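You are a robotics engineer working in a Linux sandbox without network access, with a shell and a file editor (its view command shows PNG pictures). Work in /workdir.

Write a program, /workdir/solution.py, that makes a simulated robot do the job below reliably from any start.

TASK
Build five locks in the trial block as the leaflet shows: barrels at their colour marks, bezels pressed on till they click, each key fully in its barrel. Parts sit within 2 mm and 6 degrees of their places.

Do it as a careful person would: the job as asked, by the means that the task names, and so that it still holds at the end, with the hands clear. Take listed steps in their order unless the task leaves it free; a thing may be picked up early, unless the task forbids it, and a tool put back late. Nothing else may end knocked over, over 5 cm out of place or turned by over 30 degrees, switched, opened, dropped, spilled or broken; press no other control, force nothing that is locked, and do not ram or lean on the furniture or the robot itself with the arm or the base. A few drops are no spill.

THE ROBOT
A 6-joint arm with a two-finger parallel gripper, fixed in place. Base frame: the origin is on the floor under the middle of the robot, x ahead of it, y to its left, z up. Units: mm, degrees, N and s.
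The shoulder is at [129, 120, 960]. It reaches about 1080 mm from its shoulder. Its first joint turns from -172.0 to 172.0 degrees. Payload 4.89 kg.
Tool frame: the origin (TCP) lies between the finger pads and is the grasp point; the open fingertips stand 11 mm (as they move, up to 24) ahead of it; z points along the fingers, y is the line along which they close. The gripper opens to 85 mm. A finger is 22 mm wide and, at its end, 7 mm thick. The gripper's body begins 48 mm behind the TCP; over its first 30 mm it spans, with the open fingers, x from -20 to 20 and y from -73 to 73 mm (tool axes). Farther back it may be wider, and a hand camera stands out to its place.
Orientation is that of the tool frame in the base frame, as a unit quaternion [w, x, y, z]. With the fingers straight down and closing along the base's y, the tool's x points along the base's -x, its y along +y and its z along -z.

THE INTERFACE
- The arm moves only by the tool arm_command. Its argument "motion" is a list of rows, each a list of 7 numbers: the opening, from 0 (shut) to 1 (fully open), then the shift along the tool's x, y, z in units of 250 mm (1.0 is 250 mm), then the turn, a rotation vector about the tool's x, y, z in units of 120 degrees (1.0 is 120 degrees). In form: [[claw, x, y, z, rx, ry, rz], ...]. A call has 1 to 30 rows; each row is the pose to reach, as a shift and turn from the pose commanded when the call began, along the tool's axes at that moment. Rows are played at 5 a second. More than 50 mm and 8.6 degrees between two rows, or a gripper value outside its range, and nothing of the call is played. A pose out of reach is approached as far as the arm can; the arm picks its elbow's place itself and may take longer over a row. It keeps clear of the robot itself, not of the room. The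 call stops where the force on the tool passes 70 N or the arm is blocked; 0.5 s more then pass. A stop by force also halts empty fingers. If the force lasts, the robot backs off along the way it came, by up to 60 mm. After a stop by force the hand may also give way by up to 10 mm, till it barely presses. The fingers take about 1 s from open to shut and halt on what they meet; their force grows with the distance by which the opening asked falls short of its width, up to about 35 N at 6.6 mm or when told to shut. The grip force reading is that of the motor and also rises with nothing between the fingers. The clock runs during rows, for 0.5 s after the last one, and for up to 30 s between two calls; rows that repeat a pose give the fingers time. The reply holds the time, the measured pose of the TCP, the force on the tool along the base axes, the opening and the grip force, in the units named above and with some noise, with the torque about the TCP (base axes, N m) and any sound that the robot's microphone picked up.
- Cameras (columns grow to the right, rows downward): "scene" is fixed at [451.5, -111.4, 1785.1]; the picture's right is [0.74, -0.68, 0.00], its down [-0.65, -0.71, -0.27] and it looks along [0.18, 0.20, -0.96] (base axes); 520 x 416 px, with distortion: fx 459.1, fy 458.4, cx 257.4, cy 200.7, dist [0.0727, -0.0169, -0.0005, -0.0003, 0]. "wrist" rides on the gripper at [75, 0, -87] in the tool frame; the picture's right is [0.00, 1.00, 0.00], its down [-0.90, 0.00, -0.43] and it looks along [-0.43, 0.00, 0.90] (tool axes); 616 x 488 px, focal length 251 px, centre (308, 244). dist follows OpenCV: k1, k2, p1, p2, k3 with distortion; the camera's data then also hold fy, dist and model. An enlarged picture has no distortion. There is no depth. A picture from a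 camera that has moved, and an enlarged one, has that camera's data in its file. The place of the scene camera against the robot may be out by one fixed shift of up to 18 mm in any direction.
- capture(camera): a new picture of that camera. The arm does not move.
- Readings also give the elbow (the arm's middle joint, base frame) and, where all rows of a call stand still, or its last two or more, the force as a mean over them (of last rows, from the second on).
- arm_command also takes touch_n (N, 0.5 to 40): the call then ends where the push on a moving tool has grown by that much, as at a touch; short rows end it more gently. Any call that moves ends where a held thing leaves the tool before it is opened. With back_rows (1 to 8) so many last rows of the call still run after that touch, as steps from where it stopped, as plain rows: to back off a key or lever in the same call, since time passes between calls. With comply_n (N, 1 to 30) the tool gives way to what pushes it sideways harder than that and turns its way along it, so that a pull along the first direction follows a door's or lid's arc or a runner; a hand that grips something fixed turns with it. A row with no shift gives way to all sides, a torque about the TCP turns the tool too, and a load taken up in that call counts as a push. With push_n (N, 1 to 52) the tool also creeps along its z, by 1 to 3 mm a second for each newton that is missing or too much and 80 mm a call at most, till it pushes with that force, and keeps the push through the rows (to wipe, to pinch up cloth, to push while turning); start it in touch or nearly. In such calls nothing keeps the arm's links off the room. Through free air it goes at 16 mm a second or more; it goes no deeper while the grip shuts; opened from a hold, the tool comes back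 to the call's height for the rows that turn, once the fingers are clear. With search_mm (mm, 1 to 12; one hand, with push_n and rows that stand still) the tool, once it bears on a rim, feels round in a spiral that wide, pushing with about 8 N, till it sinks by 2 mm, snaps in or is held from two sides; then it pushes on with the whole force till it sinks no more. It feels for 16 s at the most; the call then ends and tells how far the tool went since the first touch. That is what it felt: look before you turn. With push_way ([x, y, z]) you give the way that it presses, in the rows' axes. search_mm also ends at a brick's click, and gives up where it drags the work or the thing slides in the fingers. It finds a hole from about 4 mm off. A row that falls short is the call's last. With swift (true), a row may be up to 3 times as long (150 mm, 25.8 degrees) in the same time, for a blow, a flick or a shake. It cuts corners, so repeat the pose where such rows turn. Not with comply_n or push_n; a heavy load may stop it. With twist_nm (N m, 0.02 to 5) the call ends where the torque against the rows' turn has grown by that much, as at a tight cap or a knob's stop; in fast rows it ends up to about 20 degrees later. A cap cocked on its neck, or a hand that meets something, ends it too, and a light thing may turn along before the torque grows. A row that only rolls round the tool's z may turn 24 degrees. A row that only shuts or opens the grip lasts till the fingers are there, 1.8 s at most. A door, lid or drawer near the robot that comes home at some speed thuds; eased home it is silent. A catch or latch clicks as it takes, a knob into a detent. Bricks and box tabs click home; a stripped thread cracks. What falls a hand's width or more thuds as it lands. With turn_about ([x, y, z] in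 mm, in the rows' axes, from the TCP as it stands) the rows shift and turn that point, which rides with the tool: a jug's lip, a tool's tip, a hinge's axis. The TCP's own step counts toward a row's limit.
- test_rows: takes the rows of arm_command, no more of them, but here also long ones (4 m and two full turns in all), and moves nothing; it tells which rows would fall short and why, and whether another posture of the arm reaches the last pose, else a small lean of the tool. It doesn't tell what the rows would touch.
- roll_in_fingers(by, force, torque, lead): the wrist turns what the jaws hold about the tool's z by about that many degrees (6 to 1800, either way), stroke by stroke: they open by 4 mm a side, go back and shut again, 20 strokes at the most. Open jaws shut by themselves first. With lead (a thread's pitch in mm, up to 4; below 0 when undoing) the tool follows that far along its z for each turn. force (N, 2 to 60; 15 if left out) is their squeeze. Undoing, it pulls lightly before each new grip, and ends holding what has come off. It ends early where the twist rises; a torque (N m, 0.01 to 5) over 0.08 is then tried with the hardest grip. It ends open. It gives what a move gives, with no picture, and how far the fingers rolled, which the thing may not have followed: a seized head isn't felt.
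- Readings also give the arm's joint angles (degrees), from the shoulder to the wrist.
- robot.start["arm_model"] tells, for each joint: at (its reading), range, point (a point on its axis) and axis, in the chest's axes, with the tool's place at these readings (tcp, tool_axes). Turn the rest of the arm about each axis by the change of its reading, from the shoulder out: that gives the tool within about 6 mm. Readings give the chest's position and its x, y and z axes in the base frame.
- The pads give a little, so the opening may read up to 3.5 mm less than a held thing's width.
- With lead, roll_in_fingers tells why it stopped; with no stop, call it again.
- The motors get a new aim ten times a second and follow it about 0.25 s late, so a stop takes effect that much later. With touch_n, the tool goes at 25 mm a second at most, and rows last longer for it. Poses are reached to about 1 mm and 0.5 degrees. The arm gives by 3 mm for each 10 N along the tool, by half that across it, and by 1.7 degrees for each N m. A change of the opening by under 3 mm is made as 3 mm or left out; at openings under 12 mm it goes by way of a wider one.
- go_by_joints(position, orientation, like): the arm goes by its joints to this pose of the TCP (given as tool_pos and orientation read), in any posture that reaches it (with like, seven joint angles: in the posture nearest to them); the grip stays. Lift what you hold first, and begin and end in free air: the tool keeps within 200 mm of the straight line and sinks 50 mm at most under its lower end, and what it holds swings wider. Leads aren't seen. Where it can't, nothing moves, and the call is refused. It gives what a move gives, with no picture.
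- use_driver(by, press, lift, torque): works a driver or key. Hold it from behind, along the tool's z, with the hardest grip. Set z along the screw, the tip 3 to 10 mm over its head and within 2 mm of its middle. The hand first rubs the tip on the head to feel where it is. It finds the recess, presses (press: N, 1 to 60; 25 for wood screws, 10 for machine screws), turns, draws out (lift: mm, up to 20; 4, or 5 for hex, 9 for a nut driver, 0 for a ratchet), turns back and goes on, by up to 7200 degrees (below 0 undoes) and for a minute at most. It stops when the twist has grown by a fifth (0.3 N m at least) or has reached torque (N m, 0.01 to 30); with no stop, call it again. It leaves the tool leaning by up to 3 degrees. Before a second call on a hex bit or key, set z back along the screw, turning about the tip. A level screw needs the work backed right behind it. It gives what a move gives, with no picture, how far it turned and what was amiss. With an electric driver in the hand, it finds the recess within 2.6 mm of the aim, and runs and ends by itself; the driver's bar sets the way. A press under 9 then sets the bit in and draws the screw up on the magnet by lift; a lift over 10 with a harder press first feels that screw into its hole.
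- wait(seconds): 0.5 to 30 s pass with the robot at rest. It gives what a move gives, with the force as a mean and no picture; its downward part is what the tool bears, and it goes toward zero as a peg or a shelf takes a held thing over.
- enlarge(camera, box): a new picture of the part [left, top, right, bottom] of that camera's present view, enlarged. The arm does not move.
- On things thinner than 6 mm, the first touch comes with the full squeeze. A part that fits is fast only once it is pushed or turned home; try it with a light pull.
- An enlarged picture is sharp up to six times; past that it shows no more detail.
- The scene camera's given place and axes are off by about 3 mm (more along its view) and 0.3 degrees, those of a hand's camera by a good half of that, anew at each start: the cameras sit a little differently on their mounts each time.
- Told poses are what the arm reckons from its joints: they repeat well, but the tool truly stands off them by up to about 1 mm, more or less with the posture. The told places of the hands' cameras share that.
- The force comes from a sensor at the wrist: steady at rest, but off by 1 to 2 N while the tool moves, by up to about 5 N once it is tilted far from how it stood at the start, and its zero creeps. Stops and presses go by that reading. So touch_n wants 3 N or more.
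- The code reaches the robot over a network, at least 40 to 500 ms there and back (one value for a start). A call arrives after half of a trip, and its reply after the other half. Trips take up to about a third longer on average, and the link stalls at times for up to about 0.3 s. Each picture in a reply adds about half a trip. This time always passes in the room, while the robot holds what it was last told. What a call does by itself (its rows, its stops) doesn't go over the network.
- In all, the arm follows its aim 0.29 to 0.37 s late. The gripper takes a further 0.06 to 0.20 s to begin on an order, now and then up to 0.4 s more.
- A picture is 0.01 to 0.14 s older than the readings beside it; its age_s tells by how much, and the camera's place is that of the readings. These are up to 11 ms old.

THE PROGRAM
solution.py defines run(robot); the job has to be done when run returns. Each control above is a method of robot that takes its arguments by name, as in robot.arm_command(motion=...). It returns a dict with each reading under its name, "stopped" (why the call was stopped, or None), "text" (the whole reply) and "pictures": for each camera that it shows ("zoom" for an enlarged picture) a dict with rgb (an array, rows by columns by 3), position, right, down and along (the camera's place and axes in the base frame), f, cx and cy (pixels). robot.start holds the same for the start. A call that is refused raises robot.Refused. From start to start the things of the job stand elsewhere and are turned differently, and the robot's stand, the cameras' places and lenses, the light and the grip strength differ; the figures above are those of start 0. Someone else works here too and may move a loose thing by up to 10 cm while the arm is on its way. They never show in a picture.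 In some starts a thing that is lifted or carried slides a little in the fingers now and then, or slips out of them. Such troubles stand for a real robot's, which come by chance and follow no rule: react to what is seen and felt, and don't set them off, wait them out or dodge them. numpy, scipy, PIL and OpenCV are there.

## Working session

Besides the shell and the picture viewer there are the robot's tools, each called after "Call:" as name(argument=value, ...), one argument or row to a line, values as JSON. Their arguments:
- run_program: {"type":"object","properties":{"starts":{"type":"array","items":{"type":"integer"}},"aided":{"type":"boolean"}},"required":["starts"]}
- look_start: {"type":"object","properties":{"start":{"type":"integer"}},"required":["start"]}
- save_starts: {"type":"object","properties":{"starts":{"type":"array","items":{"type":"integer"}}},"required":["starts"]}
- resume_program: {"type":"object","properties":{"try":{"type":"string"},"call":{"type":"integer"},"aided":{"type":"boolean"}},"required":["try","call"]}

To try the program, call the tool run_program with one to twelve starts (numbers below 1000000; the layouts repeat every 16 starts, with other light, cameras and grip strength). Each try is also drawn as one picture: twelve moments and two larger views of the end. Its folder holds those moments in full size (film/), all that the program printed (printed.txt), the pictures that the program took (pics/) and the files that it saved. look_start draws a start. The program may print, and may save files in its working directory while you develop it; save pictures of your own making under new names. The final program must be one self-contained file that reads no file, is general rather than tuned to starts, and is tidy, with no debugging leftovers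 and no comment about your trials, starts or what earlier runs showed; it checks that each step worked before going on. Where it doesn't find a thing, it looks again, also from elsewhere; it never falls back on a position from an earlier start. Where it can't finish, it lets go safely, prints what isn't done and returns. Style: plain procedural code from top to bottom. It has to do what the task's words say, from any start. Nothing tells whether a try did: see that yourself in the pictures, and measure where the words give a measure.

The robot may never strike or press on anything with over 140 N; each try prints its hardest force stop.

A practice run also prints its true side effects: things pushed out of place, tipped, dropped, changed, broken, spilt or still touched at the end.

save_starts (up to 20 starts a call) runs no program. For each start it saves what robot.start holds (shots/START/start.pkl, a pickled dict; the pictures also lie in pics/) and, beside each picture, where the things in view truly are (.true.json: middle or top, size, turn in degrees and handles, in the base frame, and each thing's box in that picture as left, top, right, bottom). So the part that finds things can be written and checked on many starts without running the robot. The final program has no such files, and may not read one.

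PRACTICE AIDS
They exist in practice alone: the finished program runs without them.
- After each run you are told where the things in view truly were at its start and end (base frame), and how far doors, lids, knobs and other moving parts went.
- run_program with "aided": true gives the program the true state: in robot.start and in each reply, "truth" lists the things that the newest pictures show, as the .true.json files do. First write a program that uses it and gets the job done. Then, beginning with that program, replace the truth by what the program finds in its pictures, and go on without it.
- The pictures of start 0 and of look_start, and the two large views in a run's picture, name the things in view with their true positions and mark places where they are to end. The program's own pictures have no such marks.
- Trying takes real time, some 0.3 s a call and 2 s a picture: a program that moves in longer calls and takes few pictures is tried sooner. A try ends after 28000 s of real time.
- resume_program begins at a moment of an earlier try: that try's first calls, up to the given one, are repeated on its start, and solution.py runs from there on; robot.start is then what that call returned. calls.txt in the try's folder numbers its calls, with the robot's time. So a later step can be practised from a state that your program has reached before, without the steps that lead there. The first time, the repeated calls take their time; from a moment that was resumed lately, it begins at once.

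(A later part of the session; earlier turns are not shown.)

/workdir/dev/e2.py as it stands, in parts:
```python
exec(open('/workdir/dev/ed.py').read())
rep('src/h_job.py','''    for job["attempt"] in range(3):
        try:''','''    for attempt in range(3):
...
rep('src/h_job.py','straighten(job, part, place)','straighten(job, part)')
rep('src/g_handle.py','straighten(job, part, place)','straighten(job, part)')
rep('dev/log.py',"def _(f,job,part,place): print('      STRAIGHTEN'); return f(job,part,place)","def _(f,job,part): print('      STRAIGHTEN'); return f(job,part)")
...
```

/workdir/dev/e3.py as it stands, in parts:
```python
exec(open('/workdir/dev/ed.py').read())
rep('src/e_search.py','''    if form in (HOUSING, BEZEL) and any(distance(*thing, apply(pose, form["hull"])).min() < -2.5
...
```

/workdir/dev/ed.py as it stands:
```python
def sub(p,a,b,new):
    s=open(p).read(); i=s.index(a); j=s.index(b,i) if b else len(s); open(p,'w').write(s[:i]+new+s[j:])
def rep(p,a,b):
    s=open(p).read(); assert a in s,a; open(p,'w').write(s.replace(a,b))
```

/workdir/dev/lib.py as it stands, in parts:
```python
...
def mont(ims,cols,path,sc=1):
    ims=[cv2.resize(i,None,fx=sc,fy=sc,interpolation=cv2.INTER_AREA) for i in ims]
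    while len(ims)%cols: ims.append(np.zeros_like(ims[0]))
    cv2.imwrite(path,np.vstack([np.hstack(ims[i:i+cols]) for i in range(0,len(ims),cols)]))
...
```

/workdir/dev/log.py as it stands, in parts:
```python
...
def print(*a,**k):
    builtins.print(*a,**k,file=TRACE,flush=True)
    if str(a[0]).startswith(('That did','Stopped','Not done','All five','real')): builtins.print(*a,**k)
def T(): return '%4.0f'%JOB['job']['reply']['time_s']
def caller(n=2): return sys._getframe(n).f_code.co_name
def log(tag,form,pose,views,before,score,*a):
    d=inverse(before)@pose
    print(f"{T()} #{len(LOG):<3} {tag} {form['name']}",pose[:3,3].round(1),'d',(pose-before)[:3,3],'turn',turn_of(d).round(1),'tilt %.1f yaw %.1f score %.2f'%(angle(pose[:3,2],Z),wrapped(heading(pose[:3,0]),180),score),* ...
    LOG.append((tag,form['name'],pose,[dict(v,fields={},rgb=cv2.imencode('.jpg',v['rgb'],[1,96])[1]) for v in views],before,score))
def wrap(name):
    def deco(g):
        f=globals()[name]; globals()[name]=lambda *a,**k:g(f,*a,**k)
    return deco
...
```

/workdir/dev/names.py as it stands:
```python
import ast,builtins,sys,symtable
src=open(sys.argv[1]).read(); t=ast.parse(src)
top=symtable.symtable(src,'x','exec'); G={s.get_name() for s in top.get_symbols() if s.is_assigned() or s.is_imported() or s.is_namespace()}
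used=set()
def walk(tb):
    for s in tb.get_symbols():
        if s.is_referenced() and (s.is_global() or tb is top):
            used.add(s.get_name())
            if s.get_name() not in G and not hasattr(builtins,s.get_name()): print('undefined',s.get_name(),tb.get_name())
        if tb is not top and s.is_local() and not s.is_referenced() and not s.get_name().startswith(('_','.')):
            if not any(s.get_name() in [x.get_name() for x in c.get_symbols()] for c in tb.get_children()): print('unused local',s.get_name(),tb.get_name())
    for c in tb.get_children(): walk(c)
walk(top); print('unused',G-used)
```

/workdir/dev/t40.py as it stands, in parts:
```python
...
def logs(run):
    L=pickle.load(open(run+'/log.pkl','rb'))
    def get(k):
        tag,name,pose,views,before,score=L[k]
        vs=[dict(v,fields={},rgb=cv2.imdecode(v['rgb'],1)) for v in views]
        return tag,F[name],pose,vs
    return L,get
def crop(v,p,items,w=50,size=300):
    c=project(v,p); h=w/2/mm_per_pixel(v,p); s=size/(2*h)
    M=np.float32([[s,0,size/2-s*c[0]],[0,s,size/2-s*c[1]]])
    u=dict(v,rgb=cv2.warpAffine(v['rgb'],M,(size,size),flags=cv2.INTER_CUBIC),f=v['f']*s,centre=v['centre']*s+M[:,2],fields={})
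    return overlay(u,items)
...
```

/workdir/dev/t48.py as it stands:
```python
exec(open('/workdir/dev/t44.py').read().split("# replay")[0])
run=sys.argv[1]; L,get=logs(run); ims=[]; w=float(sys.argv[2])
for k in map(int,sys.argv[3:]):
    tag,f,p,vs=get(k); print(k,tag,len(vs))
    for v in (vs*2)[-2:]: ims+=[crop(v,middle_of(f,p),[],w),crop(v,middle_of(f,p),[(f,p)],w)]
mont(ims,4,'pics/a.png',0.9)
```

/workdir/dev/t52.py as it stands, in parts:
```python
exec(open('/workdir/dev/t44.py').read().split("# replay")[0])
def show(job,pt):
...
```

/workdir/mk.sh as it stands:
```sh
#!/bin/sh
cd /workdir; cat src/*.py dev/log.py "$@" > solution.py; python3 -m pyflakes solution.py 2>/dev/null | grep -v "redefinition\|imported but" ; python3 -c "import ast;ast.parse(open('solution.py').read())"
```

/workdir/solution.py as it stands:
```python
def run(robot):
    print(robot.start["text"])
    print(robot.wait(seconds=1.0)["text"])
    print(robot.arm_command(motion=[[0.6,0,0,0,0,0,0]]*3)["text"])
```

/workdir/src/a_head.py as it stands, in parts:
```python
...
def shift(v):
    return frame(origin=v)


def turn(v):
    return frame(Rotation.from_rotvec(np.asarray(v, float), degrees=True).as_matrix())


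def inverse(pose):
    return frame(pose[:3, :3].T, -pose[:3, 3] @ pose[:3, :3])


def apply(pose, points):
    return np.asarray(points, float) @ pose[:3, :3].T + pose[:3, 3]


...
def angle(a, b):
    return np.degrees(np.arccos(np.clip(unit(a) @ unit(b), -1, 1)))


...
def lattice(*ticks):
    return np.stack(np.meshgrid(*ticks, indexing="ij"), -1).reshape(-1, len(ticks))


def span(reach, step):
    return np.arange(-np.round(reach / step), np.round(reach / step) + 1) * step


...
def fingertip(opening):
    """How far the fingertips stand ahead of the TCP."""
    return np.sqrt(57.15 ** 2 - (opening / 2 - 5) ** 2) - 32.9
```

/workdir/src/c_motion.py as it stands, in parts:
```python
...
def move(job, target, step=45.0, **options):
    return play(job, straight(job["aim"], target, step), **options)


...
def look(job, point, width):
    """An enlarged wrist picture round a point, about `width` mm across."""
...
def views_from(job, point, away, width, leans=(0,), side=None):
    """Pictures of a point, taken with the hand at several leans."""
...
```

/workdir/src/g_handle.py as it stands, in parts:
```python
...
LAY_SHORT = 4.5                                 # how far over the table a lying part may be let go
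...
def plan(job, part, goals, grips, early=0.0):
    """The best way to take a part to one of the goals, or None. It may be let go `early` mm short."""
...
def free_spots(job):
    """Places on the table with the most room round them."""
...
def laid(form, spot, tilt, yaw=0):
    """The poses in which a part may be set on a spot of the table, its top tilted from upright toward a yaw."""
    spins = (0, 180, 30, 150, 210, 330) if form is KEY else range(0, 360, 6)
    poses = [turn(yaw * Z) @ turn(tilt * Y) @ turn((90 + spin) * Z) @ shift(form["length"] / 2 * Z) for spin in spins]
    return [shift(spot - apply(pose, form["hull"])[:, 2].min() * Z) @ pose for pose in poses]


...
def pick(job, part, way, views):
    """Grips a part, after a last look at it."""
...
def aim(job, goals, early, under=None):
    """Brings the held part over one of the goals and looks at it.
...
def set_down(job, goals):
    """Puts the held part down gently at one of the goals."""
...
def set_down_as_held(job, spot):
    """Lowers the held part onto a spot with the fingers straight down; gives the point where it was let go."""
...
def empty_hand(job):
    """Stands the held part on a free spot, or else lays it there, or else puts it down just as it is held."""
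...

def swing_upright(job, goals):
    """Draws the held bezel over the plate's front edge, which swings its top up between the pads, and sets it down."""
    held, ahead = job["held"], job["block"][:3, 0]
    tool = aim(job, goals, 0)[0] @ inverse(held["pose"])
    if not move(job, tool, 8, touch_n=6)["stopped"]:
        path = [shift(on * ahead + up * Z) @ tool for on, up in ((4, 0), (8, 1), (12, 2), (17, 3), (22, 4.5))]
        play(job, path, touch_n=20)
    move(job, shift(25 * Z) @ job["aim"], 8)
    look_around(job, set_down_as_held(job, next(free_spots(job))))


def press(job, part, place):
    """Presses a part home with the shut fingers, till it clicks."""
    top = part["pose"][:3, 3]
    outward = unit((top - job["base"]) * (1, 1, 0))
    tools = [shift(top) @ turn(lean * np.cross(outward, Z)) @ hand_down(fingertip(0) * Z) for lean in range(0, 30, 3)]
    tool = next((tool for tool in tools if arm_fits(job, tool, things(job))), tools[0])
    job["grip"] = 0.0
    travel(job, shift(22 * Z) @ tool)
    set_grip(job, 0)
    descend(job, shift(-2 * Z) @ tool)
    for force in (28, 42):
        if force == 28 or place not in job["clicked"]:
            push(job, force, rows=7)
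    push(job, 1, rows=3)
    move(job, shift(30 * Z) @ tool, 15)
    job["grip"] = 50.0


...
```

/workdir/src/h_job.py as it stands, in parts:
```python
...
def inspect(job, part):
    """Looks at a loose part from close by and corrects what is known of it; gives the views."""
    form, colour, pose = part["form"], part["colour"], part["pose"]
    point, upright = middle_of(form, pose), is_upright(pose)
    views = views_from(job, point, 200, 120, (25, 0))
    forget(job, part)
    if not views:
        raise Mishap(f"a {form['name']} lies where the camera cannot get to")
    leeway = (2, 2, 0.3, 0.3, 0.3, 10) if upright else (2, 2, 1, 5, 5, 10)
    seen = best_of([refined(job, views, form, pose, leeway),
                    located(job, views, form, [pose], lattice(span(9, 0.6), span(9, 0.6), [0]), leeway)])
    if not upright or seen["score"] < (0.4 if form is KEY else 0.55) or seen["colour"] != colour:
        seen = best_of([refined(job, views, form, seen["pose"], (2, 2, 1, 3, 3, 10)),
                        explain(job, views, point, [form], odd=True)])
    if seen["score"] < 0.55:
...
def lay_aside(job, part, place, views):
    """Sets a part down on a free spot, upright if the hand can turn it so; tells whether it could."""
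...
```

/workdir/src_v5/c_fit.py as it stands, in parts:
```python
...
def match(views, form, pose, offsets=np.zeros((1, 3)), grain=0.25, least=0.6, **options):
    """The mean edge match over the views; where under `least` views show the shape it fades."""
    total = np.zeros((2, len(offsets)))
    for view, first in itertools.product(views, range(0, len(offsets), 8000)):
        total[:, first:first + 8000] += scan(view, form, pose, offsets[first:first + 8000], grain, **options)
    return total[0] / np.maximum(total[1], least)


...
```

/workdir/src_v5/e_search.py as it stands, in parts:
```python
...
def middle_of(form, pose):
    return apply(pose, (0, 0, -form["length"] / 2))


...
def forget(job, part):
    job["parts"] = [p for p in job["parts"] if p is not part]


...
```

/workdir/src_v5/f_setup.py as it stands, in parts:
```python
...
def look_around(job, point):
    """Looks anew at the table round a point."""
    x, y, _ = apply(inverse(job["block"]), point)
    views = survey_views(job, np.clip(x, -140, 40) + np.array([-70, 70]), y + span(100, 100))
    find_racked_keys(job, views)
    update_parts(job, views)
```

Call:
resume_program(
  try="030_start5",
  call=104,
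)

```text
start 5: the program ran to its end; ended at 195 s after 2 calls; force stops 0; side effects: none; picture: runs/031_start5/film.png
truly, at the start (base frame, mm): lock housing middle [601.0, -39.0, 752.0], turned 126.0 degrees; red barrel middle [728.0, 56.0, 764.0], turned 29.0 degrees; lock housing middle [647.0, 180.0, 752.0], turned 13.0 degrees; yellow barrel middle [701.0, 304.0, 756.0], turned -84.0 degrees; lock housing middle [777.0, -68.0, 752.0], turned -12.0 degrees; green barrel middle [721.0, -67.0, 756.0], turned -9.0 degrees; lock housing middle [910.0, 122.0, 752.0], turned -21.0 degrees; blue barrel middle [625.0, 134.0, 756.0], turned -140.0 degrees; lock housing middle [854.0, 168.0, 752.0], turned -21.0 degrees; white barrel middle [736.0, 184.0, 764.0], turned 40.0 degrees; chrome bezel middle [733.0, -137.0, 753.0], turned -58.0 degrees; red trial key middle [769.0, -237.0, 776.0], turned -93.0 degrees; chrome bezel middle [642.0, -170.0, 745.0], turned 104.0 degrees; yellow trial key middle [764.0, -337.0, 776.0], turned -93.0 degrees; chrome bezel middle [636.0, -278.0, 745.0], turned -96.0 degrees; green trial key middle [771.0, -187.0, 776.0], turned -93.0 degrees
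truly, at the end (base frame, mm): lock housing middle [601.0, -39.0, 752.0], turned 126.0 degrees; red barrel middle [728.0, 56.0, 764.0], turned 29.0 degrees; lock housing middle [647.0, 180.0, 752.0], turned 13.0 degrees; yellow barrel middle [701.0, 304.0, 756.0], turned -84.0 degrees; lock housing middle [777.0, -68.0, 752.0], turned -12.0 degrees; green barrel middle [721.0, -67.0, 756.0], turned -9.0 degrees; lock housing middle [910.0, 122.0, 752.0], turned -21.0 degrees; blue barrel middle [625.0, 134.0, 756.0], turned -140.0 degrees; lock housing middle [854.0, 168.0, 752.0], turned -21.0 degrees; white barrel middle [736.0, 184.0, 764.0], turned 40.0 degrees; chrome bezel middle [733.0, -137.0, 753.0], turned -58.0 degrees; red trial key middle [769.0, -237.0, 776.0], turned -93.0 degrees; chrome bezel middle [642.0, -170.0, 745.0], turned 104.0 degrees; yellow trial key middle [764.0, -337.0, 776.0], turned -93.0 degrees; chrome bezel middle [636.0, -278.0, 745.0], turned -96.0 degrees; green trial key middle [771.0, -187.0, 776.0], turned -93.0 degrees
time_s: 190.5
tool_pos: [707.8, -542.0, 916.7]
orientation: [-0.002, 0.002, 1.0, -0.012]
ft_force: [-0.3, -0.4, -1.5]
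moment: [0.06, -0.03, -0.01]
opening: 85.1
grip_force: 0.1
joint angles: [-48.7, 53.7, 0.0, 44.3, 98.9, 91.1, -48.6]
elbow: [291.0, -252.9, 1210.9]
joints allow a turn about the tool's z of: [220.0, -120.0]
chest position: [0.0, 0.0, 960.0]
chest axes: [[1.0, 0.0, 0.0], [0.0, 1.0, 0.0], [0.0, 0.0, 1.0]]
time_s: 192.4
tool_pos: [707.7, -542.1, 916.7]
orientation: [-0.002, 0.003, 1.0, -0.013]
ft_force: [0.0, -0.4, -1.3]
mean force: [-0.14, -0.31, -1.29]
moment: [0.06, 0.03, -0.01]
opening: 85.1
grip_force: 0.1
joint angles: [-48.7, 53.7, 0.0, 44.3, 99.0, 91.2, -48.5]
elbow: [291.1, -253.0, 1211.9]
chest position: [0.0, 0.0, 960.0]
chest axes: [[1.0, 0.0, 0.0], [0.0, 1.0, 0.0], [0.0, 0.0, 1.0]]
time_s: 194.6
tool_pos: [707.7, -542.1, 916.7]
orientation: [-0.002, 0.003, 1.0, -0.013]
ft_force: [-0.1, -0.5, -1.4]
mean force: [-0.1, -0.31, -1.33]
moment: [0.07, 0.01, -0.01]
opening: 51.3
grip_force: 0.1
joint angles: [-48.7, 53.7, 0.0, 44.3, 99.0, 91.2, -48.5]
elbow: [291.1, -253.0, 1211.9]
joints allow a turn about the tool's z of: [220.0, -120.0]
chest position: [0.0, 0.0, 960.0]
chest axes: [[1.0, 0.0, 0.0], [0.0, 1.0, 0.0], [0.0, 0.0, 1.0]]
```

```bash
cd /workdir && cat > dev/flip2.py <<'EOF'

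@wrap('swing_upright')
def _(f,job,goals):
    print(T(),'SWING'); return f(job,goals)
@wrap('play')
def _(f,job,poses,**o):
    r=f(job,poses,**o)
    if caller(3)=='swing_upright':
        print('  swept',apply(inverse(job['block']),apply(job['tool'],(0,0,fingertip(27.6)))),r['ft_force'],r['opening'],r['stopped'])
    return r
@wrap('set_down_as_held')
def _(f,job,spot):
    v=look(job,(job['tool']@job['held']['pose'])[:3,3],70); LOG.append(('flip','bezel',job['tool']@job['held']['pose'],[dict(v,fields={},rgb=cv2.imencode('.jpg',v['rgb'],[1,96])[1])],job['tool'],0)); print('  pic',len(LOG)-1)
    return f(job,spot)
def flip_down(job,part):
    views=inspect(job,part)
    for spot,yaw in itertools.product(list(free_spots(job)),(90,-90,45,-45,135,-135,180,0)):
        way=plan(job,part,laid(BEZEL,spot,88,yaw),BEZEL['grips'],LAY_SHORT)
        if way:
            pick(job,part,way,views); set_down(job,way['goals']); forget(job,job['parts'][-1]); look_around(job,spot); return True
def build(job):
    tried=[]
    for n in range(8):
      try:
        if job['held']: empty_hand(job)
        bez=[p for p in job['parts'] if p['form'] is BEZEL]
        down=[p for p in bez if p['pose'][2,2]<0.5]
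        if down:
            print('That did: right it',lay_aside(job,down[0],0,inspect(job,down[0])))
        else:
            part=min(bez,key=lambda p:p.get('n',0)+p['pose'][2,3]/100); part['n']=part.get('n',0)+1
            print('That did: flip down',flip_down(job,part))
      except Mishap as m:
        print('That did not work:',m.args[0])
        for p in m.args[1:]: look_around(job,p)
EOF
./mk.sh dev/flip2.py; python3 dev/names.py solution.py
```

```text
unused local z outline
unused local normal outline
unused local r distance
unused local tip note
unused local job rows_for
unused local but things
unused local ahead travel
unused local height travel
unused local point views_of
unused local margin views_of
unused local stride attitudes
unused local others located
unused local middle wiggled
unused local spins wiggled
unused local form is_lacking
unused local part forget
unused local point near_things
unused local spot laid
unused local tilt laid
unused local yaw laid
unused local job seats
unused local place seats
unused local room ways_clear
unused local first plan_drag
unused local yaws empty_hand
unused local ahead swing_upright
unused local outward press
unused local depth straighten
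unused local foot see_seat
unused local d _
unused local tried build
unused local n build
unused {'run', '_', 'traceback'}
```

Call:
run_program(
  starts=[5,11],
)

```text
start 5: the program ran to its end; ended at 561 s after 283 calls; force stops 0; side effects: none; picture: runs/032_start5/film.png
truly, at the start (base frame, mm): lock housing middle [601.0, -39.0, 752.0], turned 126.0 degrees; red barrel middle [728.0, 56.0, 764.0], turned 29.0 degrees; lock housing middle [647.0, 180.0, 752.0], turned 13.0 degrees; yellow barrel middle [701.0, 304.0, 756.0], turned -84.0 degrees; lock housing middle [777.0, -68.0, 752.0], turned -12.0 degrees; green barrel middle [721.0, -67.0, 756.0], turned -9.0 degrees; lock housing middle [910.0, 122.0, 752.0], turned -21.0 degrees; blue barrel middle [625.0, 134.0, 756.0], turned -140.0 degrees; lock housing middle [854.0, 168.0, 752.0], turned -21.0 degrees; white barrel middle [736.0, 184.0, 764.0], turned 40.0 degrees; chrome bezel middle [733.0, -137.0, 753.0], turned -58.0 degrees; red trial key middle [769.0, -237.0, 776.0], turned -93.0 degrees; chrome bezel middle [642.0, -170.0, 745.0], turned 104.0 degrees; yellow trial key middle [764.0, -337.0, 776.0], turned -93.0 degrees; chrome bezel middle [636.0, -278.0, 745.0], turned -96.0 degrees; green trial key middle [771.0, -187.0, 776.0], turned -93.0 degrees
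truly, at the end (base frame, mm): lock housing middle [601.0, -39.0, 752.0], turned 126.0 degrees; red barrel middle [728.0, 56.0, 764.0], turned 29.0 degrees; lock housing middle [777.0, -68.0, 752.0], turned -12.0 degrees; green barrel middle [721.0, -67.0, 756.0], turned -9.0 degrees; lock housing middle [910.0, 122.0, 752.0], turned -21.0 degrees; blue barrel middle [625.0, 134.0, 756.0], turned -140.0 degrees; lock housing middle [854.0, 168.0, 752.0], turned -21.0 degrees; white barrel middle [736.0, 184.0, 764.0], turned 40.0 degrees; chrome bezel middle [733.0, -137.0, 753.0], turned -58.0 degrees; red trial key middle [769.0, -237.0, 776.0], turned -93.0 degrees; chrome bezel middle [788.0, 305.0, 745.0], turned -69.0 degrees; yellow trial key middle [764.0, -337.0, 776.0], turned -93.0 degrees; chrome bezel middle [663.0, -423.0, 745.0], turned -162.0 degrees; green trial key middle [771.0, -187.0, 776.0], turned -93.0 degrees; chrome bezel middle [722.0, -252.0, 753.0], turned 173.0 degrees; blue trial key middle [773.0, -137.0, 776.0], turned -93.0 degrees
That did: flip down True
That did: flip down True
That did: flip down True
That did: flip down True
That did: flip down True
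That did: flip down True
That did: flip down True
That did: flip down True
Not done: housing 1, housing 2, housing 3, housing 4, housing 5, barrel 1, barrel 2, barrel 3, barrel 4, barrel 5, bezel 1, bezel 2, bezel 3, bezel 4, bezel 5, key 1, key 2, key 3, key 4, key 5
real 696 s

start 11: the program ran to its end; ended at 439 s after 250 calls; force stops 0; side effects: none; picture: runs/032_start11/film.png
truly, at the start (base frame, mm): lock housing middle [789.0, 237.0, 752.0], turned 127.0 degrees; red barrel middle [735.0, 5.0, 764.0], turned -90.0 degrees; lock housing middle [930.0, 177.0, 752.0], turned 13.0 degrees; yellow barrel middle [732.0, 229.0, 756.0], turned -145.0 degrees; lock housing middle [774.0, -150.0, 752.0], turned -140.0 degrees; green barrel middle [788.0, -100.0, 756.0], turned -85.0 degrees; lock housing middle [724.0, -159.0, 752.0], turned 148.0 degrees; blue barrel middle [681.0, -47.0, 756.0], turned -130.0 degrees; lock housing middle [876.0, 90.0, 752.0], turned -42.0 degrees; white barrel middle [659.0, 68.0, 756.0], turned -177.0 degrees; chrome bezel middle [673.0, -123.0, 745.0], turned 176.0 degrees; red trial key middle [818.0, -320.0, 776.0], turned -90.0 degrees; chrome bezel middle [666.0, -276.0, 745.0], turned -176.0 degrees; yellow trial key middle [818.0, -420.0, 776.0], turned -90.0 degrees; chrome bezel middle [748.0, -318.0, 753.0], turned -90.0 degrees; green trial key middle [819.0, -270.0, 776.0], turned -90.0 degrees
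truly, at the end (base frame, mm): lock housing middle [789.0, 237.0, 752.0], turned 127.0 degrees; red barrel middle [735.0, 5.0, 764.0], turned -90.0 degrees; lock housing middle [930.0, 177.0, 752.0], turned 13.0 degrees; yellow barrel middle [732.0, 229.0, 756.0], turned -145.0 degrees; lock housing middle [774.0, -150.0, 752.0], turned -140.0 degrees; green barrel middle [788.0, -100.0, 756.0], turned -85.0 degrees; lock housing middle [724.0, -159.0, 752.0], turned 148.0 degrees; lock housing middle [876.0, 90.0, 752.0], turned -42.0 degrees; chrome bezel middle [710.0, 289.0, 754.0], turned 90.0 degrees; red trial key middle [818.0, -320.0, 776.0], turned -90.0 degrees; chrome bezel middle [877.0, 252.0, 745.0], turned -71.0 degrees; yellow trial key middle [818.0, -420.0, 776.0], turned -90.0 degrees; chrome bezel middle [748.0, -318.0, 753.0], turned -90.0 degrees; green trial key middle [819.0, -270.0, 776.0], turned -90.0 degrees; chrome bezel middle [684.0, -378.0, 745.0], turned -166.0 degrees; blue trial key middle [819.0, -220.0, 776.0], turned -90.0 degrees
That did: flip down True
That did: flip down True
That did: flip down True
That did: flip down True
That did not work: no bezel is found where one was seen
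That did: right it True
That did not work: no bezel is found where one was seen
That did not work: no bezel is found where one was seen
Not done: housing 1, housing 2, housing 3, housing 4, housing 5, barrel 1, barrel 2, barrel 3, barrel 4, barrel 5, bezel 1, bezel 2, bezel 3, bezel 4, bezel 5, key 1, key 2, key 3, key 4, key 5
real 614 s
```

```bash
cd /workdir && grep -v "peak\|target\|shut\|held" runs/032_start5/trace.txt | cut -c1-220 | head -70
```

```text
  88 SURVEY 20 views 10s gone new bezg0.69[ 636. -278.  744.] bezg0.74[ 722. -252.  753.] bezg0.63[ 677. -328.  753.] bezg0.64[ 642. -169.  744.] bezg0.74[ 733. -136.  753.] bary0.87[701. 304. 757.] barr0.85[728.  56. 76
 104 #1   INSPECTED bezel [ 636.3 -277.6  749.3] d [0.1 0.1 0.2] turn [-0.  -0.1  0.2] tilt 0.0 yaw 2.9 score 0.72 grey
      plan 1.3s cost 21.3 spare 12 w 28 pick tilt 45 yaw -57 put tilt 43 yaw -90 [-4.8  0.  18.8]
 109 #2   pick bezel [ 636.5 -277.8  749.3] d [ 0.1 -0.2  0. ] turn [ 0.  -0.   0.8] tilt 0.0 yaw 3.6 score 0.71 grey
      down set_down [-0.1  0.3  0.8] [-0.6, 0.7, -0.5] TOUCH
 145 SURVEY 6 views 1s gone new bezg0.70[ 669. -424.  744.] lacking []
That did: flip down True
 152 #5   INSPECTED bezel [ 668.5 -422.8  739.3] d [ -0.5   0.9 -10.1] turn [-179.7    1.4    0.3] tilt 179.9 yaw 8.1 score 0.72 grey
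      plan 2.4s NONE
      plan 0.7s cost 20.4 spare 12 w 28 pick tilt 45 yaw 8 put tilt 47 yaw 90 [12.2  0.  25.1]
 158 #6   pick bezel [ 668.6 -422.6  739.5] d [0.  0.2 0.3] turn [-0.  -0.1  0.5] tilt 179.8 yaw 7.6 score 0.66 grey
      down set_down [ 0.2 -0.1  2.3] [-0.2, 0.7, 0.2] TOUCH
 200 SURVEY 6 views 1s gone new bezg0.51[787. 303. 744.] lacking []
That did: flip down True
 208 #9   INSPECTED bezel [787.8 302.7 739.7] d [ 0.5  0.2 -8.9] turn [179.8   4.3   0.5] tilt 179.7 yaw 5.1 score 0.80 grey
      plan 0.7s cost 21.4 spare 12 w 28 pick tilt 45 yaw -85 put tilt 47 yaw -90 [12.2  0.  25.1]
 214 #10  pick bezel [787.8 302.7 739.9] d [-0.1  0.   0.2] turn [ 0.3 -0.  -0.8] tilt 179.7 yaw 5.9 score 0.75 grey
      down set_down [0.1 0.5 2. ] [0.3, -1.1, 0.4] TOUCH
 257 SURVEY 6 views 2s gone new bezg0.68[ 663. -424.  745.] lacking []
That did: flip down True
 266 #13  INSPECTED bezel [ 642.1 -169.5  749.4] d [ 0.3 -0.  -0. ] turn [-0.  -0.1  0.2] tilt 0.0 yaw 8.6 score 0.72 grey
      plan 0.9s cost 19.5 spare 12 w 28 pick tilt 40 yaw -21 put tilt 48 yaw 90 [ 5.1  0.  17.3]
 270 #14  pick bezel [ 642.1 -169.5  749.6] d [-0.  -0.   0.2] turn [-0.1 -0.2  0.3] tilt 0.2 yaw 8.9 score 0.71 grey
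      down set_down [0.1 0.4 2.5] [-0.3, 0.5, 0.6] TOUCH
 312 SURVEY 6 views 2s gone new bezg0.51[783. 337. 744.] lacking []
That did: flip down True
 319 #17  INSPECTED bezel [783.3 336.5 739.3] d [ 0.5 -0.3 -9.5] turn [179.6   0.3   0.2] tilt 179.3 yaw 4.2 score 0.75 grey
      plan 1.7s NONE
      plan 3.1s NONE
      plan 1.9s cost 19.6 spare 12 w 28 pick tilt 44 yaw -56 put tilt 47 yaw 45 [-12.2   0.   25.1]
 330 #18  pick bezel [783.3 336.3 739.3] d [ 0.  -0.2 -0.1] turn [-0.  -0.  -1.4] tilt 179.4 yaw 5.6 score 0.70 grey
      down set_down [ 0.3 -0.6  1.8] [0.4, 0.5, 1.0] TOUCH
 374 SURVEY 6 views 1s gone new bezg0.59[ 778. -449.  745.] lacking []
That did: flip down True
 382 #21  INSPECTED bezel [ 779.2 -449.1  740. ] d [ 0.9  0.3 -9.9] turn [-179.4    5.    -0. ] tilt 179.3 yaw -6.8 score 0.79 grey
      plan 2.7s NONE
      plan 1.2s cost 22.4 spare 12 w 28 pick tilt 46 yaw -127 put tilt 47 yaw -90 [-10.7   0.   25.1]
 392 #22  pick bezel [ 779.1 -449.1  740. ] d [-0. -0. -0.] turn [-0.1 -0.1  0.7] tilt 179.4 yaw -7.5 score 0.71 grey
      down set_down [0.1 0.1 1.5] [0.5, 0.5, -0.1] TOUCH
 437 SURVEY 6 views 2s gone new bezg0.52[787. 303. 744.] lacking []
That did: flip down True
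 444 #25  INSPECTED bezel [787.8 303.3 739.2] d [ 0.5  0.5 -9.3] turn [179.7   2.5   0.7] tilt 179.4 yaw 9.0 score 0.80 grey
      plan 1.0s NONE
      plan 2.0s NONE
      plan 1.3s cost 20.8 spare 12 w 28 pick tilt 45 yaw 99 put tilt 47 yaw 45 [-12.2   0.   25.1]
 454 #26  pick bezel [787.8 303.3 739.2] d [ 0.  0. -0.] turn [ 0.1 -0.   0.8] tilt 179.5 yaw 8.2 score 0.73 grey
      down set_down [ 0.1 -0.6  3. ] [-0.1, -0.1, 0.7] TOUCH
 496 SURVEY 6 views 2s gone new bezg0.60[ 776. -450.  744.] lacking []
That did: flip down True
 503 #29  INSPECTED bezel [ 776.2 -449.3  739. ] d [  0.3   0.2 -10. ] turn [-179.5   -0.9   -0.8] tilt 179.2 yaw 5.9 score 0.79 grey
      plan 1.5s NONE
      plan 0.6s cost 22.3 spare 12 w 28 pick tilt 46 yaw -114 put tilt 47 yaw -90 [-12.2   0.   25.1]
 510 #30  pick bezel [ 776.2 -449.3  739. ] d [-0.  0.  0.] turn [0.1 0.  0. ] tilt 179.1 yaw 5.9 score 0.72 grey
      down set_down [-0.2 -0.5  2.7] [0.4, 0.3, 0.0] TOUCH
 555 SURVEY 6 views 2s gone new bezg0.51[789. 306. 745.] lacking []
That did: flip down True
Not done: housing 1, housing 2, housing 3, housing 4, housing 5, barrel 1, barrel 2, barrel 3, barrel 4, barrel 5, bezel 1, bezel 2, bezel 3, bezel 4, bezel 5, key 1, key 2, key 3, key 4, key 5
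block [865.2 -59.8 739.8] 0.0
real 696 s
```

```bash
cd /workdir && grep -v "target\|shut\|held" runs/032_start11/trace.txt | cut -c1-220 | tail -70
```

```text
  73 SURVEY 20 views 16s gone new bezg0.68[ 748. -319.  753.] bezg0.66[ 673. -124.  745.] bezg0.67[ 666. -276.  745.] bezg0.60[ 683. -378.  745.] bezg0.58[ 802. -549.  746.] barb0.87[681. -48. 758.] houg0.66[789. 236. 75
  93 #1   INSPECTED bezel [ 672.9 -123.   749.4] d [ 0.2  0.6 -0.4] turn [-0.  -0.1  0.5] tilt 0.2 yaw 5.8 score 0.71 grey
      plan 0.7s NONE
      plan 1.4s cost 21.7 spare 12 w 28 pick tilt 40 yaw 6 put tilt 48 yaw -90 [ 5.1  0.  18.5]
  98 #2   pick bezel [ 673.  -122.9  749.5] d [0.1 0.1 0.1] turn [ 0.  -0.1 -0.4] tilt 0.2 yaw 5.4 score 0.64 grey
      down set_down [-0.3 -0.1  1.4] [-2.6, 1.4, 2.2] TOUCH
 131 SURVEY 6 views 1s gone new bezg0.55[875. 249. 745.] lacking []
That did: flip down True
 136 #5   INSPECTED bezel [875.9 249.1 739.8] d [ 1.3  0.5 -9.8] turn [179.5   1.3   0.1] tilt 179.4 yaw 12.2 score 0.74 grey
      plan 1.5s NONE
      plan 1.1s cost 21.0 spare 12 w 28 pick tilt 44 yaw -78 put tilt 47 yaw -90 [-12.2   0.   25.1]
 144 #6   pick bezel [876.  249.  739.7] d [ 0.1 -0.1 -0.1] turn [ 0.1  0.  -0.6] tilt 179.5 yaw 12.7 score 0.76 grey
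      down set_down [0.4 0.9 2.5] [1.9, -0.8, -1.7] TOUCH
 176 SURVEY 6 views 2s gone new bezg0.69[713. 276. 745.] lacking []
That did: flip down True
 183 #9   INSPECTED bezel [ 666.3 -276.1  750. ] d [0.4 0.3 0.1] turn [ 0.  -0.  -0.4] tilt 0.1 yaw 3.3 score 0.73 grey
      plan 0.6s NONE
      plan 0.9s cost 19.1 spare 12 w 28 pick tilt 45 yaw 33 put tilt 43 yaw -90 [ 4.8 -0.  17.6]
 188 #10  pick bezel [ 666.2 -276.1  750. ] d [-0.1  0.   0. ] turn [ 0.  -0.1  0.2] tilt 0.1 yaw 3.5 score 0.63 grey
      down set_down [ 0.6 -0.1  9. ] [-1.4, 1.2, 1.6] TOUCH
 222 SURVEY 6 views 2s gone new bezg0.58[877. 251. 746.] lacking []
That did: flip down True
 230 #14  INSPECTED bezel [713.3 275.3 739.6] d [ -0.1  -0.8 -10.4] turn [179.8  -1.6   0.1] tilt 179.8 yaw -7.7 score 0.74 grey
      plan 1.9s NONE
      plan 3.5s cost 25.0 spare 12 w 28 pick tilt 45 yaw -113 put tilt 47 yaw 90 [12.2  0.  26.3]
 241 #15  pick bezel [713.3 275.3 739.6] d [-0. -0.  0.] turn [ 0.1 -0.   0.3] tilt 179.8 yaw -8.0 score 0.67 grey
      down set_down [0.5 0.5 2.1] [1.6, -1.1, -1.0] TOUCH
      peak [ 715. -508.  752.] ('bezel', 'grey', 0.3, 90)
      peak [ 647. -704.  752.] ('bezel', 'grey', 0.43, 88)
 279 SURVEY 6 views 4s gone new bezg0.43/88[ 649. -690.  754.] lacking []
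That did: flip down True
That did not work: no bezel is found where one was seen
      peak [ 715. -508.  752.] ('bezel', 'grey', 0.36, 91)
 304 SURVEY 6 views 2s gone new bezg0.36/91[ 715. -509.  754.] lacking []
 310 #19  INSPECTED bezel [ 715.5 -514.4  752.3] d [ 0.3 -0.  -1.6] turn [-0.7 -0.  -0.1] tilt 90.9 yaw 77.1 score 0.36 grey
      plan 0.8s NONE
      plan 0.3s NONE
      plan 0.4s NONE
      plan 0.0s cost 8.1 spare 12 w 28 pick tilt 44 yaw 91 put tilt 0 yaw 0 [ 5.2 -0.  26.5]
 322 #20  pick bezel [ 715.5 -514.4  752.3] d [-0.  0. -0.] turn [ 0.  -0.2  0. ] tilt 90.7 yaw 72.6 score 0.33 grey
 328 SWING
  swept [-43.7  -0.1  23.3] [-8.0, 0.8, 5.5] 27.3 None
  pic 22
      peak [711. 288. 752.] ('bezel', 'grey', 0.26, 93)
      peak [647. 482. 752.] ('bezel', 'grey', 0.4, 97)
 365 SURVEY 6 views 4s gone new bezg0.40/97[652. 469. 754.] lacking []
That did: right it True
That did not work: no bezel is found where one was seen
      peak [711. 284. 752.] ('bezel', 'grey', 0.35, 88)
 392 SURVEY 6 views 4s gone new bezg0.35/88[711. 288. 754.] lacking []
That did not work: no bezel is found where one was seen
      peak [711. 288. 752.] ('bezel', 'grey', 0.21, 92)
      peak [647. 482. 752.] ('bezel', 'grey', 0.42, 97)
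      peak [711. 288. 752.] ('bezel', 'grey', 0.21, 92)
      peak [647. 482. 752.] ('bezel', 'grey', 0.42, 97)
      peak [657.  82. 752.] ('bezel', 'grey', 0.13, 0)
      peak [709. 306. 752.] ('bezel', 'grey', 0.17, 91)
      peak [731. 244. 752.] ('bezel', 'grey', 0.12, 176)
      peak [879. 106. 752.] None
      peak [723. 176. 752.] ('bezel', 'grey', 0.21, 92)
      peak [929. 192. 752.] None
      peak [937.  60. 752.] ('bezel', 'grey', 0.25, 0)
      peak [643. 454. 752.] ('bezel', 'grey', 0.42, 97)
      peak [1001.  504.  752.] ('bezel', 'grey', 0.15, 0)
      peak [711. 270. 752.] ('bezel', 'grey', 0.2, 94)
      peak [867.  62. 752.] ('bezel', 'grey', 0.33, 0)
 419 SURVEY 6 views 17s gone new bezg0.33[878.  47. 759.] lacking []
Not done: housing 1, housing 2, housing 3, housing 4, housing 5, barrel 1, barrel 2, barrel 3, barrel 4, barrel 5, bezel 1, bezel 2, bezel 3, bezel 4, bezel 5, key 1, key 2, key 3, key 4, key 5
block [ 914.8 -110.2  740.1] -0.0
real 614 s
```

```bash
cd /workdir && python3 dev/t48.py runs/032_start11 60 19 20 21 22; sed -n 1,200p dev/t44.py | head -40
```

```text
19 INSPECTED 2
20 pick 3
21 held 1
22 flip 1
exec(open('/workdir/dev/t27.py').read().split("if __name__")[0])
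exec(open('/workdir/dev/t40.py').read().split("if __name__")[0].split('\n',1)[1])
# replay old inspections offline
ims=[]
for run,k,sv in (('100',186,None),('107',184,None),('97',77,None),('97',83,None),('108',142,None),('100',98,None),('100',195,None)):
    run='runs/021_start'+run; L,get=logs(run); tag,f,p,vs=get(k)
    S=pickle.load(open(run+'/surveys.pkl','rb')); job=fix(pickle.loads(S[min(len(S)-1,4)][0])); del S
    job['parts']=[q for q in job['parts'] if q['place'] is not None and not(q['form'] is BEZEL and f is BEZEL)]; job['ground']=ground_map(job)
    views_from=lambda *a,**kw:list(vs)
    part=dict(form=f,pose=L[k][4],colour='white' if f is KEY else 'grey',score=.4,place=None); t=time.time()
    try: inspect(job,part); print(run,k,part['form']['name'],part['colour'],'%.2f'%part['score'],middle_of(f,part['pose']),'tilt %.0f %.1fs'%(angle(part['pose'][:3,2],Z),time.time()-t)); print('   ',chain(job,dict(part),0) if forget(job,part) is None else '')
    except Mishap as m: print(run,k,m.args[0])
    ims.append(crop(vs[0],middle_of(f,p),[(part['form'],part['pose'])],80))
mont(ims,4,'pics/a.png')
```

View /workdir/pics/a.png

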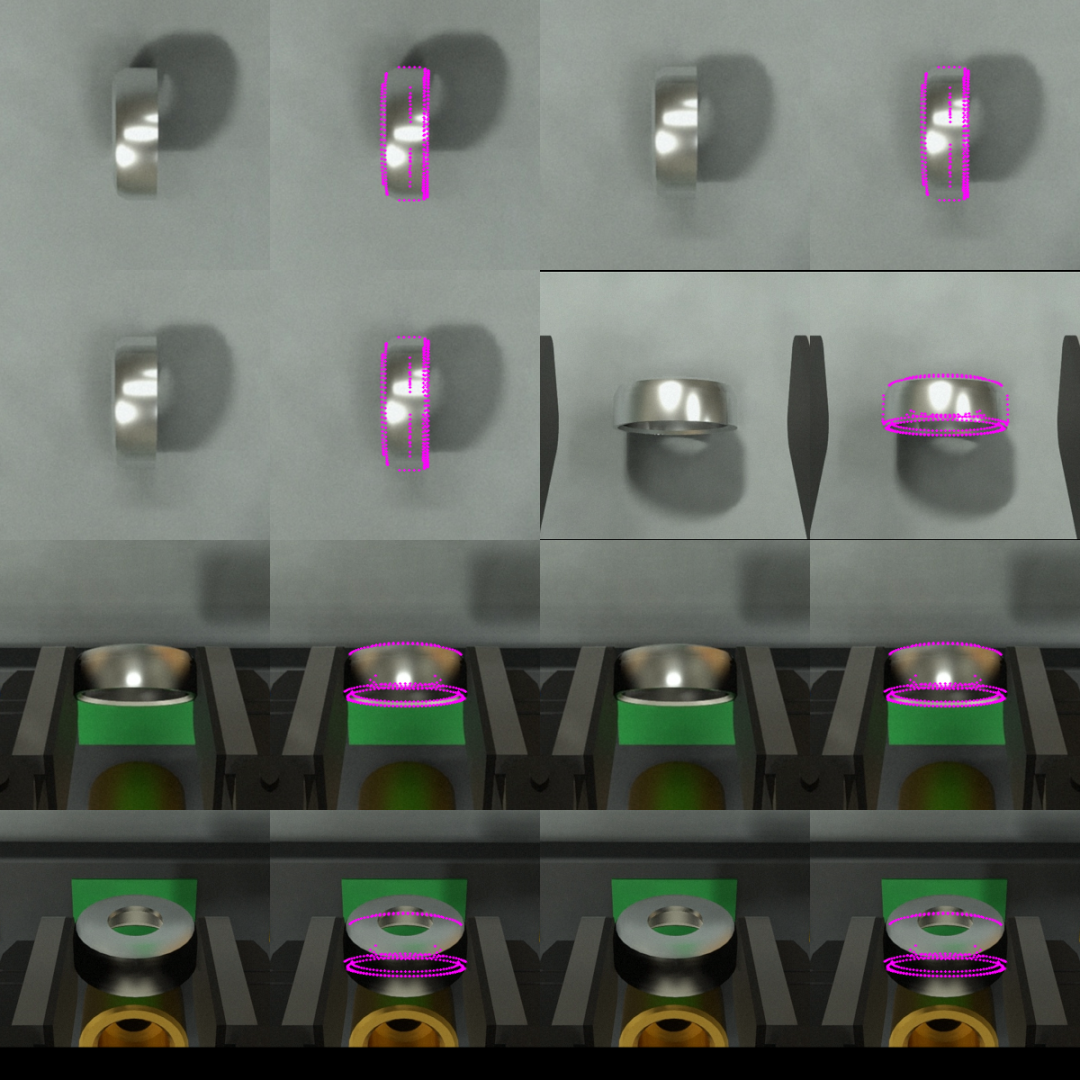

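```bash
cd /workdir && cat dev/t27.py | head -30; cat dev/t40.py | head -20; cat > dev/t60.py <<'EOF'
exec(open('/workdir/dev/t44.py').read().split("# replay")[0])
run=sys.argv[1]; L,get=logs(run); ims=[]
for k in map(int,sys.argv[2:]):
    tag,f,p,vs=get(k); v=vs[0]; T=v['tool']; best=[]
    pads=T@shift((0,0,fingertip(27.6)-2.2)); hold=apply(p,(0,0,-7.3))
    offs=lattice(span(10,.5),[0],span(8,.5))@T[:3,:3].T
    for a in range(-180,180,4):
        q=shift(hold)@turn(a*T[:3,1])@shift(-hold)@p
        s=match([v],f,q,offs,grain=.4,most=250); best.append((s.max(),a,shift(offs[s.argmax()])@q))
    best.sort(key=lambda b:-b[0]); s,a,q=best[0]; q=fit([v],f,q,(.9,.6,.4,.3),(1,1,1,3,3,3))
    print(k,tag,'score %.2f'%match([v],f,q)[0],'swing',a,'tilt %.0f'%angle(q[:3,2],Z),'hold in pads',apply(inverse(pads),apply(q,(0,0,-7.3))).round(1),'was',apply(inverse(pads),hold).round(1))
    ims+=[crop(v,middle_of(f,p),[],60),crop(v,middle_of(f,p),[(f,q)],60)]
mont(ims,4,'pics/a.png',0.9)
EOF
python3 dev/t60.py runs/032_start11 21 22
```

```text
exec(open('/workdir/dev/lib.py').read())
F={f['name']:f for f in PARTS}
def fix(job):
    for p in job['parts']: p['form']=F[p['form']['name']]
    job['leaflet']=LEAFLET,job['leaflet'][1]
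    job['fixtures']=[(min((PLATE,HOLED_TRAY,KEY_TRAY),key=lambda g:abs(len(g['edges'])-len(f['edges']))),p) for f,p in job['fixtures']]
    job.setdefault('missed',[]); job['ground']=ground_map(job)
    return job
def state(run,k=0):
    st,V=pickle.load(open(run+'/surveys.pkl','rb'))[k]
    for v in V: v['rgb']=cv2.imdecode(v['rgb'],1)
    return fix(pickle.loads(st)),V
def showway(part,r):
    if not r: return 'NONE'
    p,g=part['pose']@r['grasp'],r['goal']@r['grasp']
    return 'c%.0f w%.0f sp%d pick %.0f/%.0f put %.0f/%.0f'%(r['cost'],r['width'],r['spare'],angle(p[:3,2],-Z),wrapped(heading(p[:3,1])-90),angle(g[:3,2],-Z),wrapped(heading(g[:3,1])-90))
def chain(job,part,place):
    t=time.time(); out=[]; job['parts'].append(part)
    for k in range(4):
        w=way_home(job,part,place); tag='HOME '
        if not w:
            spots=list(free_spots(job)); w=way_upright(job,part,spots); tag='UP '
        if not w: w=way_lying(job,part,spots,place); tag='LIE '
        out.append(tag+showway(part,w))
        if not w: break
        forget(job,part); job['held']=dict(part,pose=inverse(w['grasp']),width=w['width'])
        try: handiest(job,seats(job,part['form'],place) if tag=='HOME ' else w['goals'],part['form']['guided']-1.6 if tag=='HOME ' else 4.5)
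        except Mishap: out.append('ASKEW!')
        job['held']=None; job['parts'].append(part)
        if tag=='HOME ': break
exec(open('/workdir/dev/lib.py').read())
F={f['name']:f for f in (*PARTS,SOCKET)}
def logs(run):
    L=pickle.load(open(run+'/log.pkl','rb'))
    def get(k):
        tag,name,pose,views,before,score=L[k]
        vs=[dict(v,fields={},rgb=cv2.imdecode(v['rgb'],1)) for v in views]
        return tag,F[name],pose,vs
    return L,get
def crop(v,p,items,w=50,size=300):
    c=project(v,p); h=w/2/mm_per_pixel(v,p); s=size/(2*h)
    M=np.float32([[s,0,size/2-s*c[0]],[0,s,size/2-s*c[1]]])
    u=dict(v,rgb=cv2.warpAffine(v['rgb'],M,(size,size),flags=cv2.INTER_CUBIC),f=v['f']*s,centre=v['centre']*s+M[:,2],fields={})
    return overlay(u,items)
if __name__=='__main__':
    L,get=logs('runs/021_start100'); ims=[]
    for k in (97,98,99,82):
        tag,f,p,vs=get(k); print(k,tag,len(vs))
        flip=p@shift(-9.2*Z)@turn(180*X)
        if tag!='held':
21 held score 0.32 swing 172 tilt 37 hold in pads [ 3.8 -0.1 -2.6] was [ 0.  -0.1 -0.2]
22 flip score 0.76 swing 44 tilt 90 hold in pads [ 3.2 -0.1 -2.1] was [ 0.1 -0.1 -0.2]
```

```bash
cd /workdir && python3 - <<'EOF'
exec(open('dev/ed.py').read())
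sub('src/g_handle.py','def swing_upright(','def press(','''def swing_upright(job, goals):
    """Draws the held bezel over the plate's front edge, which swings its top up between the pads; sets it down."""
    tool = aim(job, goals, 0)[0] @ inverse(job["held"]["pose"])
    if not move(job, tool, 8, touch_n=6)["stopped"]:
        move(job, shift(30 * job["block"][:3, 0]) @ tool, 3, touch_n=30)
    move(job, shift(25 * Z) @ job["aim"], 8)
    look_around(job, set_down_as_held(job, next(free_spots(job))))


''')
rep('src/h_job.py','''    views = views_from(job, point, 200, 120, (25, 0))
    forget(job, part)
''','''    on_rim = form is BEZEL and abs(pose[2, 2]) < 0.5    # it shows too little from above
    views = views_from(job, point, 200, 120, (40,), side=pose[:3, 2]) if on_rim else []
    views += views_from(job, point, 200, 120, (25,) if views else (25, 0))
    forget(job, part)
''')
sub('dev/flip2.py','def flip_down',None,'''def flip_down(job,part,views):
    for spot,yaw in itertools.product(list(free_spots(job)),(90,-90,45,-45,135,-135,180,0)):
        way=plan(job,part,laid(BEZEL,spot,88,yaw),BEZEL['grips'],LAY_SHORT)
        if way:
            pick(job,part,way,views); set_down(job,way['goals']); forget(job,job['parts'][-1]); look_around(job,spot); return True
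def build(job):
    for n in range(8):
      try:
        if job['held']: empty_hand(job)
        bez=[p for p in job['parts'] if p['form'] is BEZEL]
        part=bez[-1] if n else min(bez,key=lambda p:p['pose'][2,3])
        views=inspect(job,part)
        if part['pose'][2,2]<0.5: print('That did: right it',lay_aside(job,part,0,views))
        else: print('That did: flip down',flip_down(job,part,views))
      except Mishap as m:
        print('That did not work:',m.args[0])
        for p in m.args[1:]: look_around(job,p)
''')
rep('dev/flip2.py',"    if caller(3)=='swing_upright':","    if caller(4)=='swing_upright':")
rep('dev/flip2.py',"@wrap('play')","@wrap('play')")
EOF
./mk.sh dev/flip2.py; grep -n "def match" -A32 src/c_fit.py
```

```text
105:def match(views, form, pose, offsets=np.zeros((1, 3)), grain=0.25, least=0.6, **options):
106-    """The mean edge match over the views; where under `least` views show the shape it fades."""
107-    total = np.zeros((2, len(offsets)))
108-    for view, first in itertools.product(views, range(0, len(offsets), 8000)):
109-        total[:, first:first + 8000] += scan(view, form, pose, offsets[first:first + 8000], grain, **options)
110-    return total[0] / np.maximum(total[1], least)
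111-
112-
113-def nearest_edges(view, pixels, normals, reach):
114-    """For each pixel the offset along its normal to the best edge within reach, and its weight."""
115-    steps = span(reach + 1.5, 0.5 if reach < 6 else 1.0)
116-    across = normals[:, ::-1] * [1, -1]
117-    lines = pixels[:, None] + steps[:, None] * normals[:, None]
118-    tones = sum(sample(toned(view), lines + k * across[:, None]) for k in (-1.5, 0, 1.5)) / 3
119-    slope = np.linalg.norm(tones[:, 4:] - tones[:, :-4], axis=2) / (steps[4] - steps[0])
120-    before, middle, after = slope[:, :-2], slope[:, 1:-1], slope[:, 2:]
121-    steps = steps[3:-3]
122-    merit = ((middle >= before) & (middle > after)) * middle / (middle + 8) * np.exp(-(steps / reach) ** 2)
123-    best = np.arange(len(pixels)), merit.argmax(1)
124-    a, b, c = before[best], middle[best], after[best]
125-    fine = np.clip(0.5 * (a - c) / np.minimum(a - 2 * b + c, -1e-6), -0.5, 0.5)
126-    weight = (merit[best] > 0) * in_picture(view, pixels, reach + 2) * b ** 2 / (b ** 2 + 16)
127-    return steps[best[1]] + fine * (steps[1] - steps[0]), weight
128-
129-
130-FREE = (20, 20, 20, 30, 30, 30)
131-SHIFT_ONLY = (20, 20, 20, 0.01, 0.01, 0.01)
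132-
133-
134-def fit(views, form, pose, reaches, leeway=FREE, others=(), expected=None):
135-    """Moves a pose till the shape's edges lie on the pictures' edges.
136-
137-    reaches: how far (mm) edges are looked for in each round. leeway: how far the pose may
```

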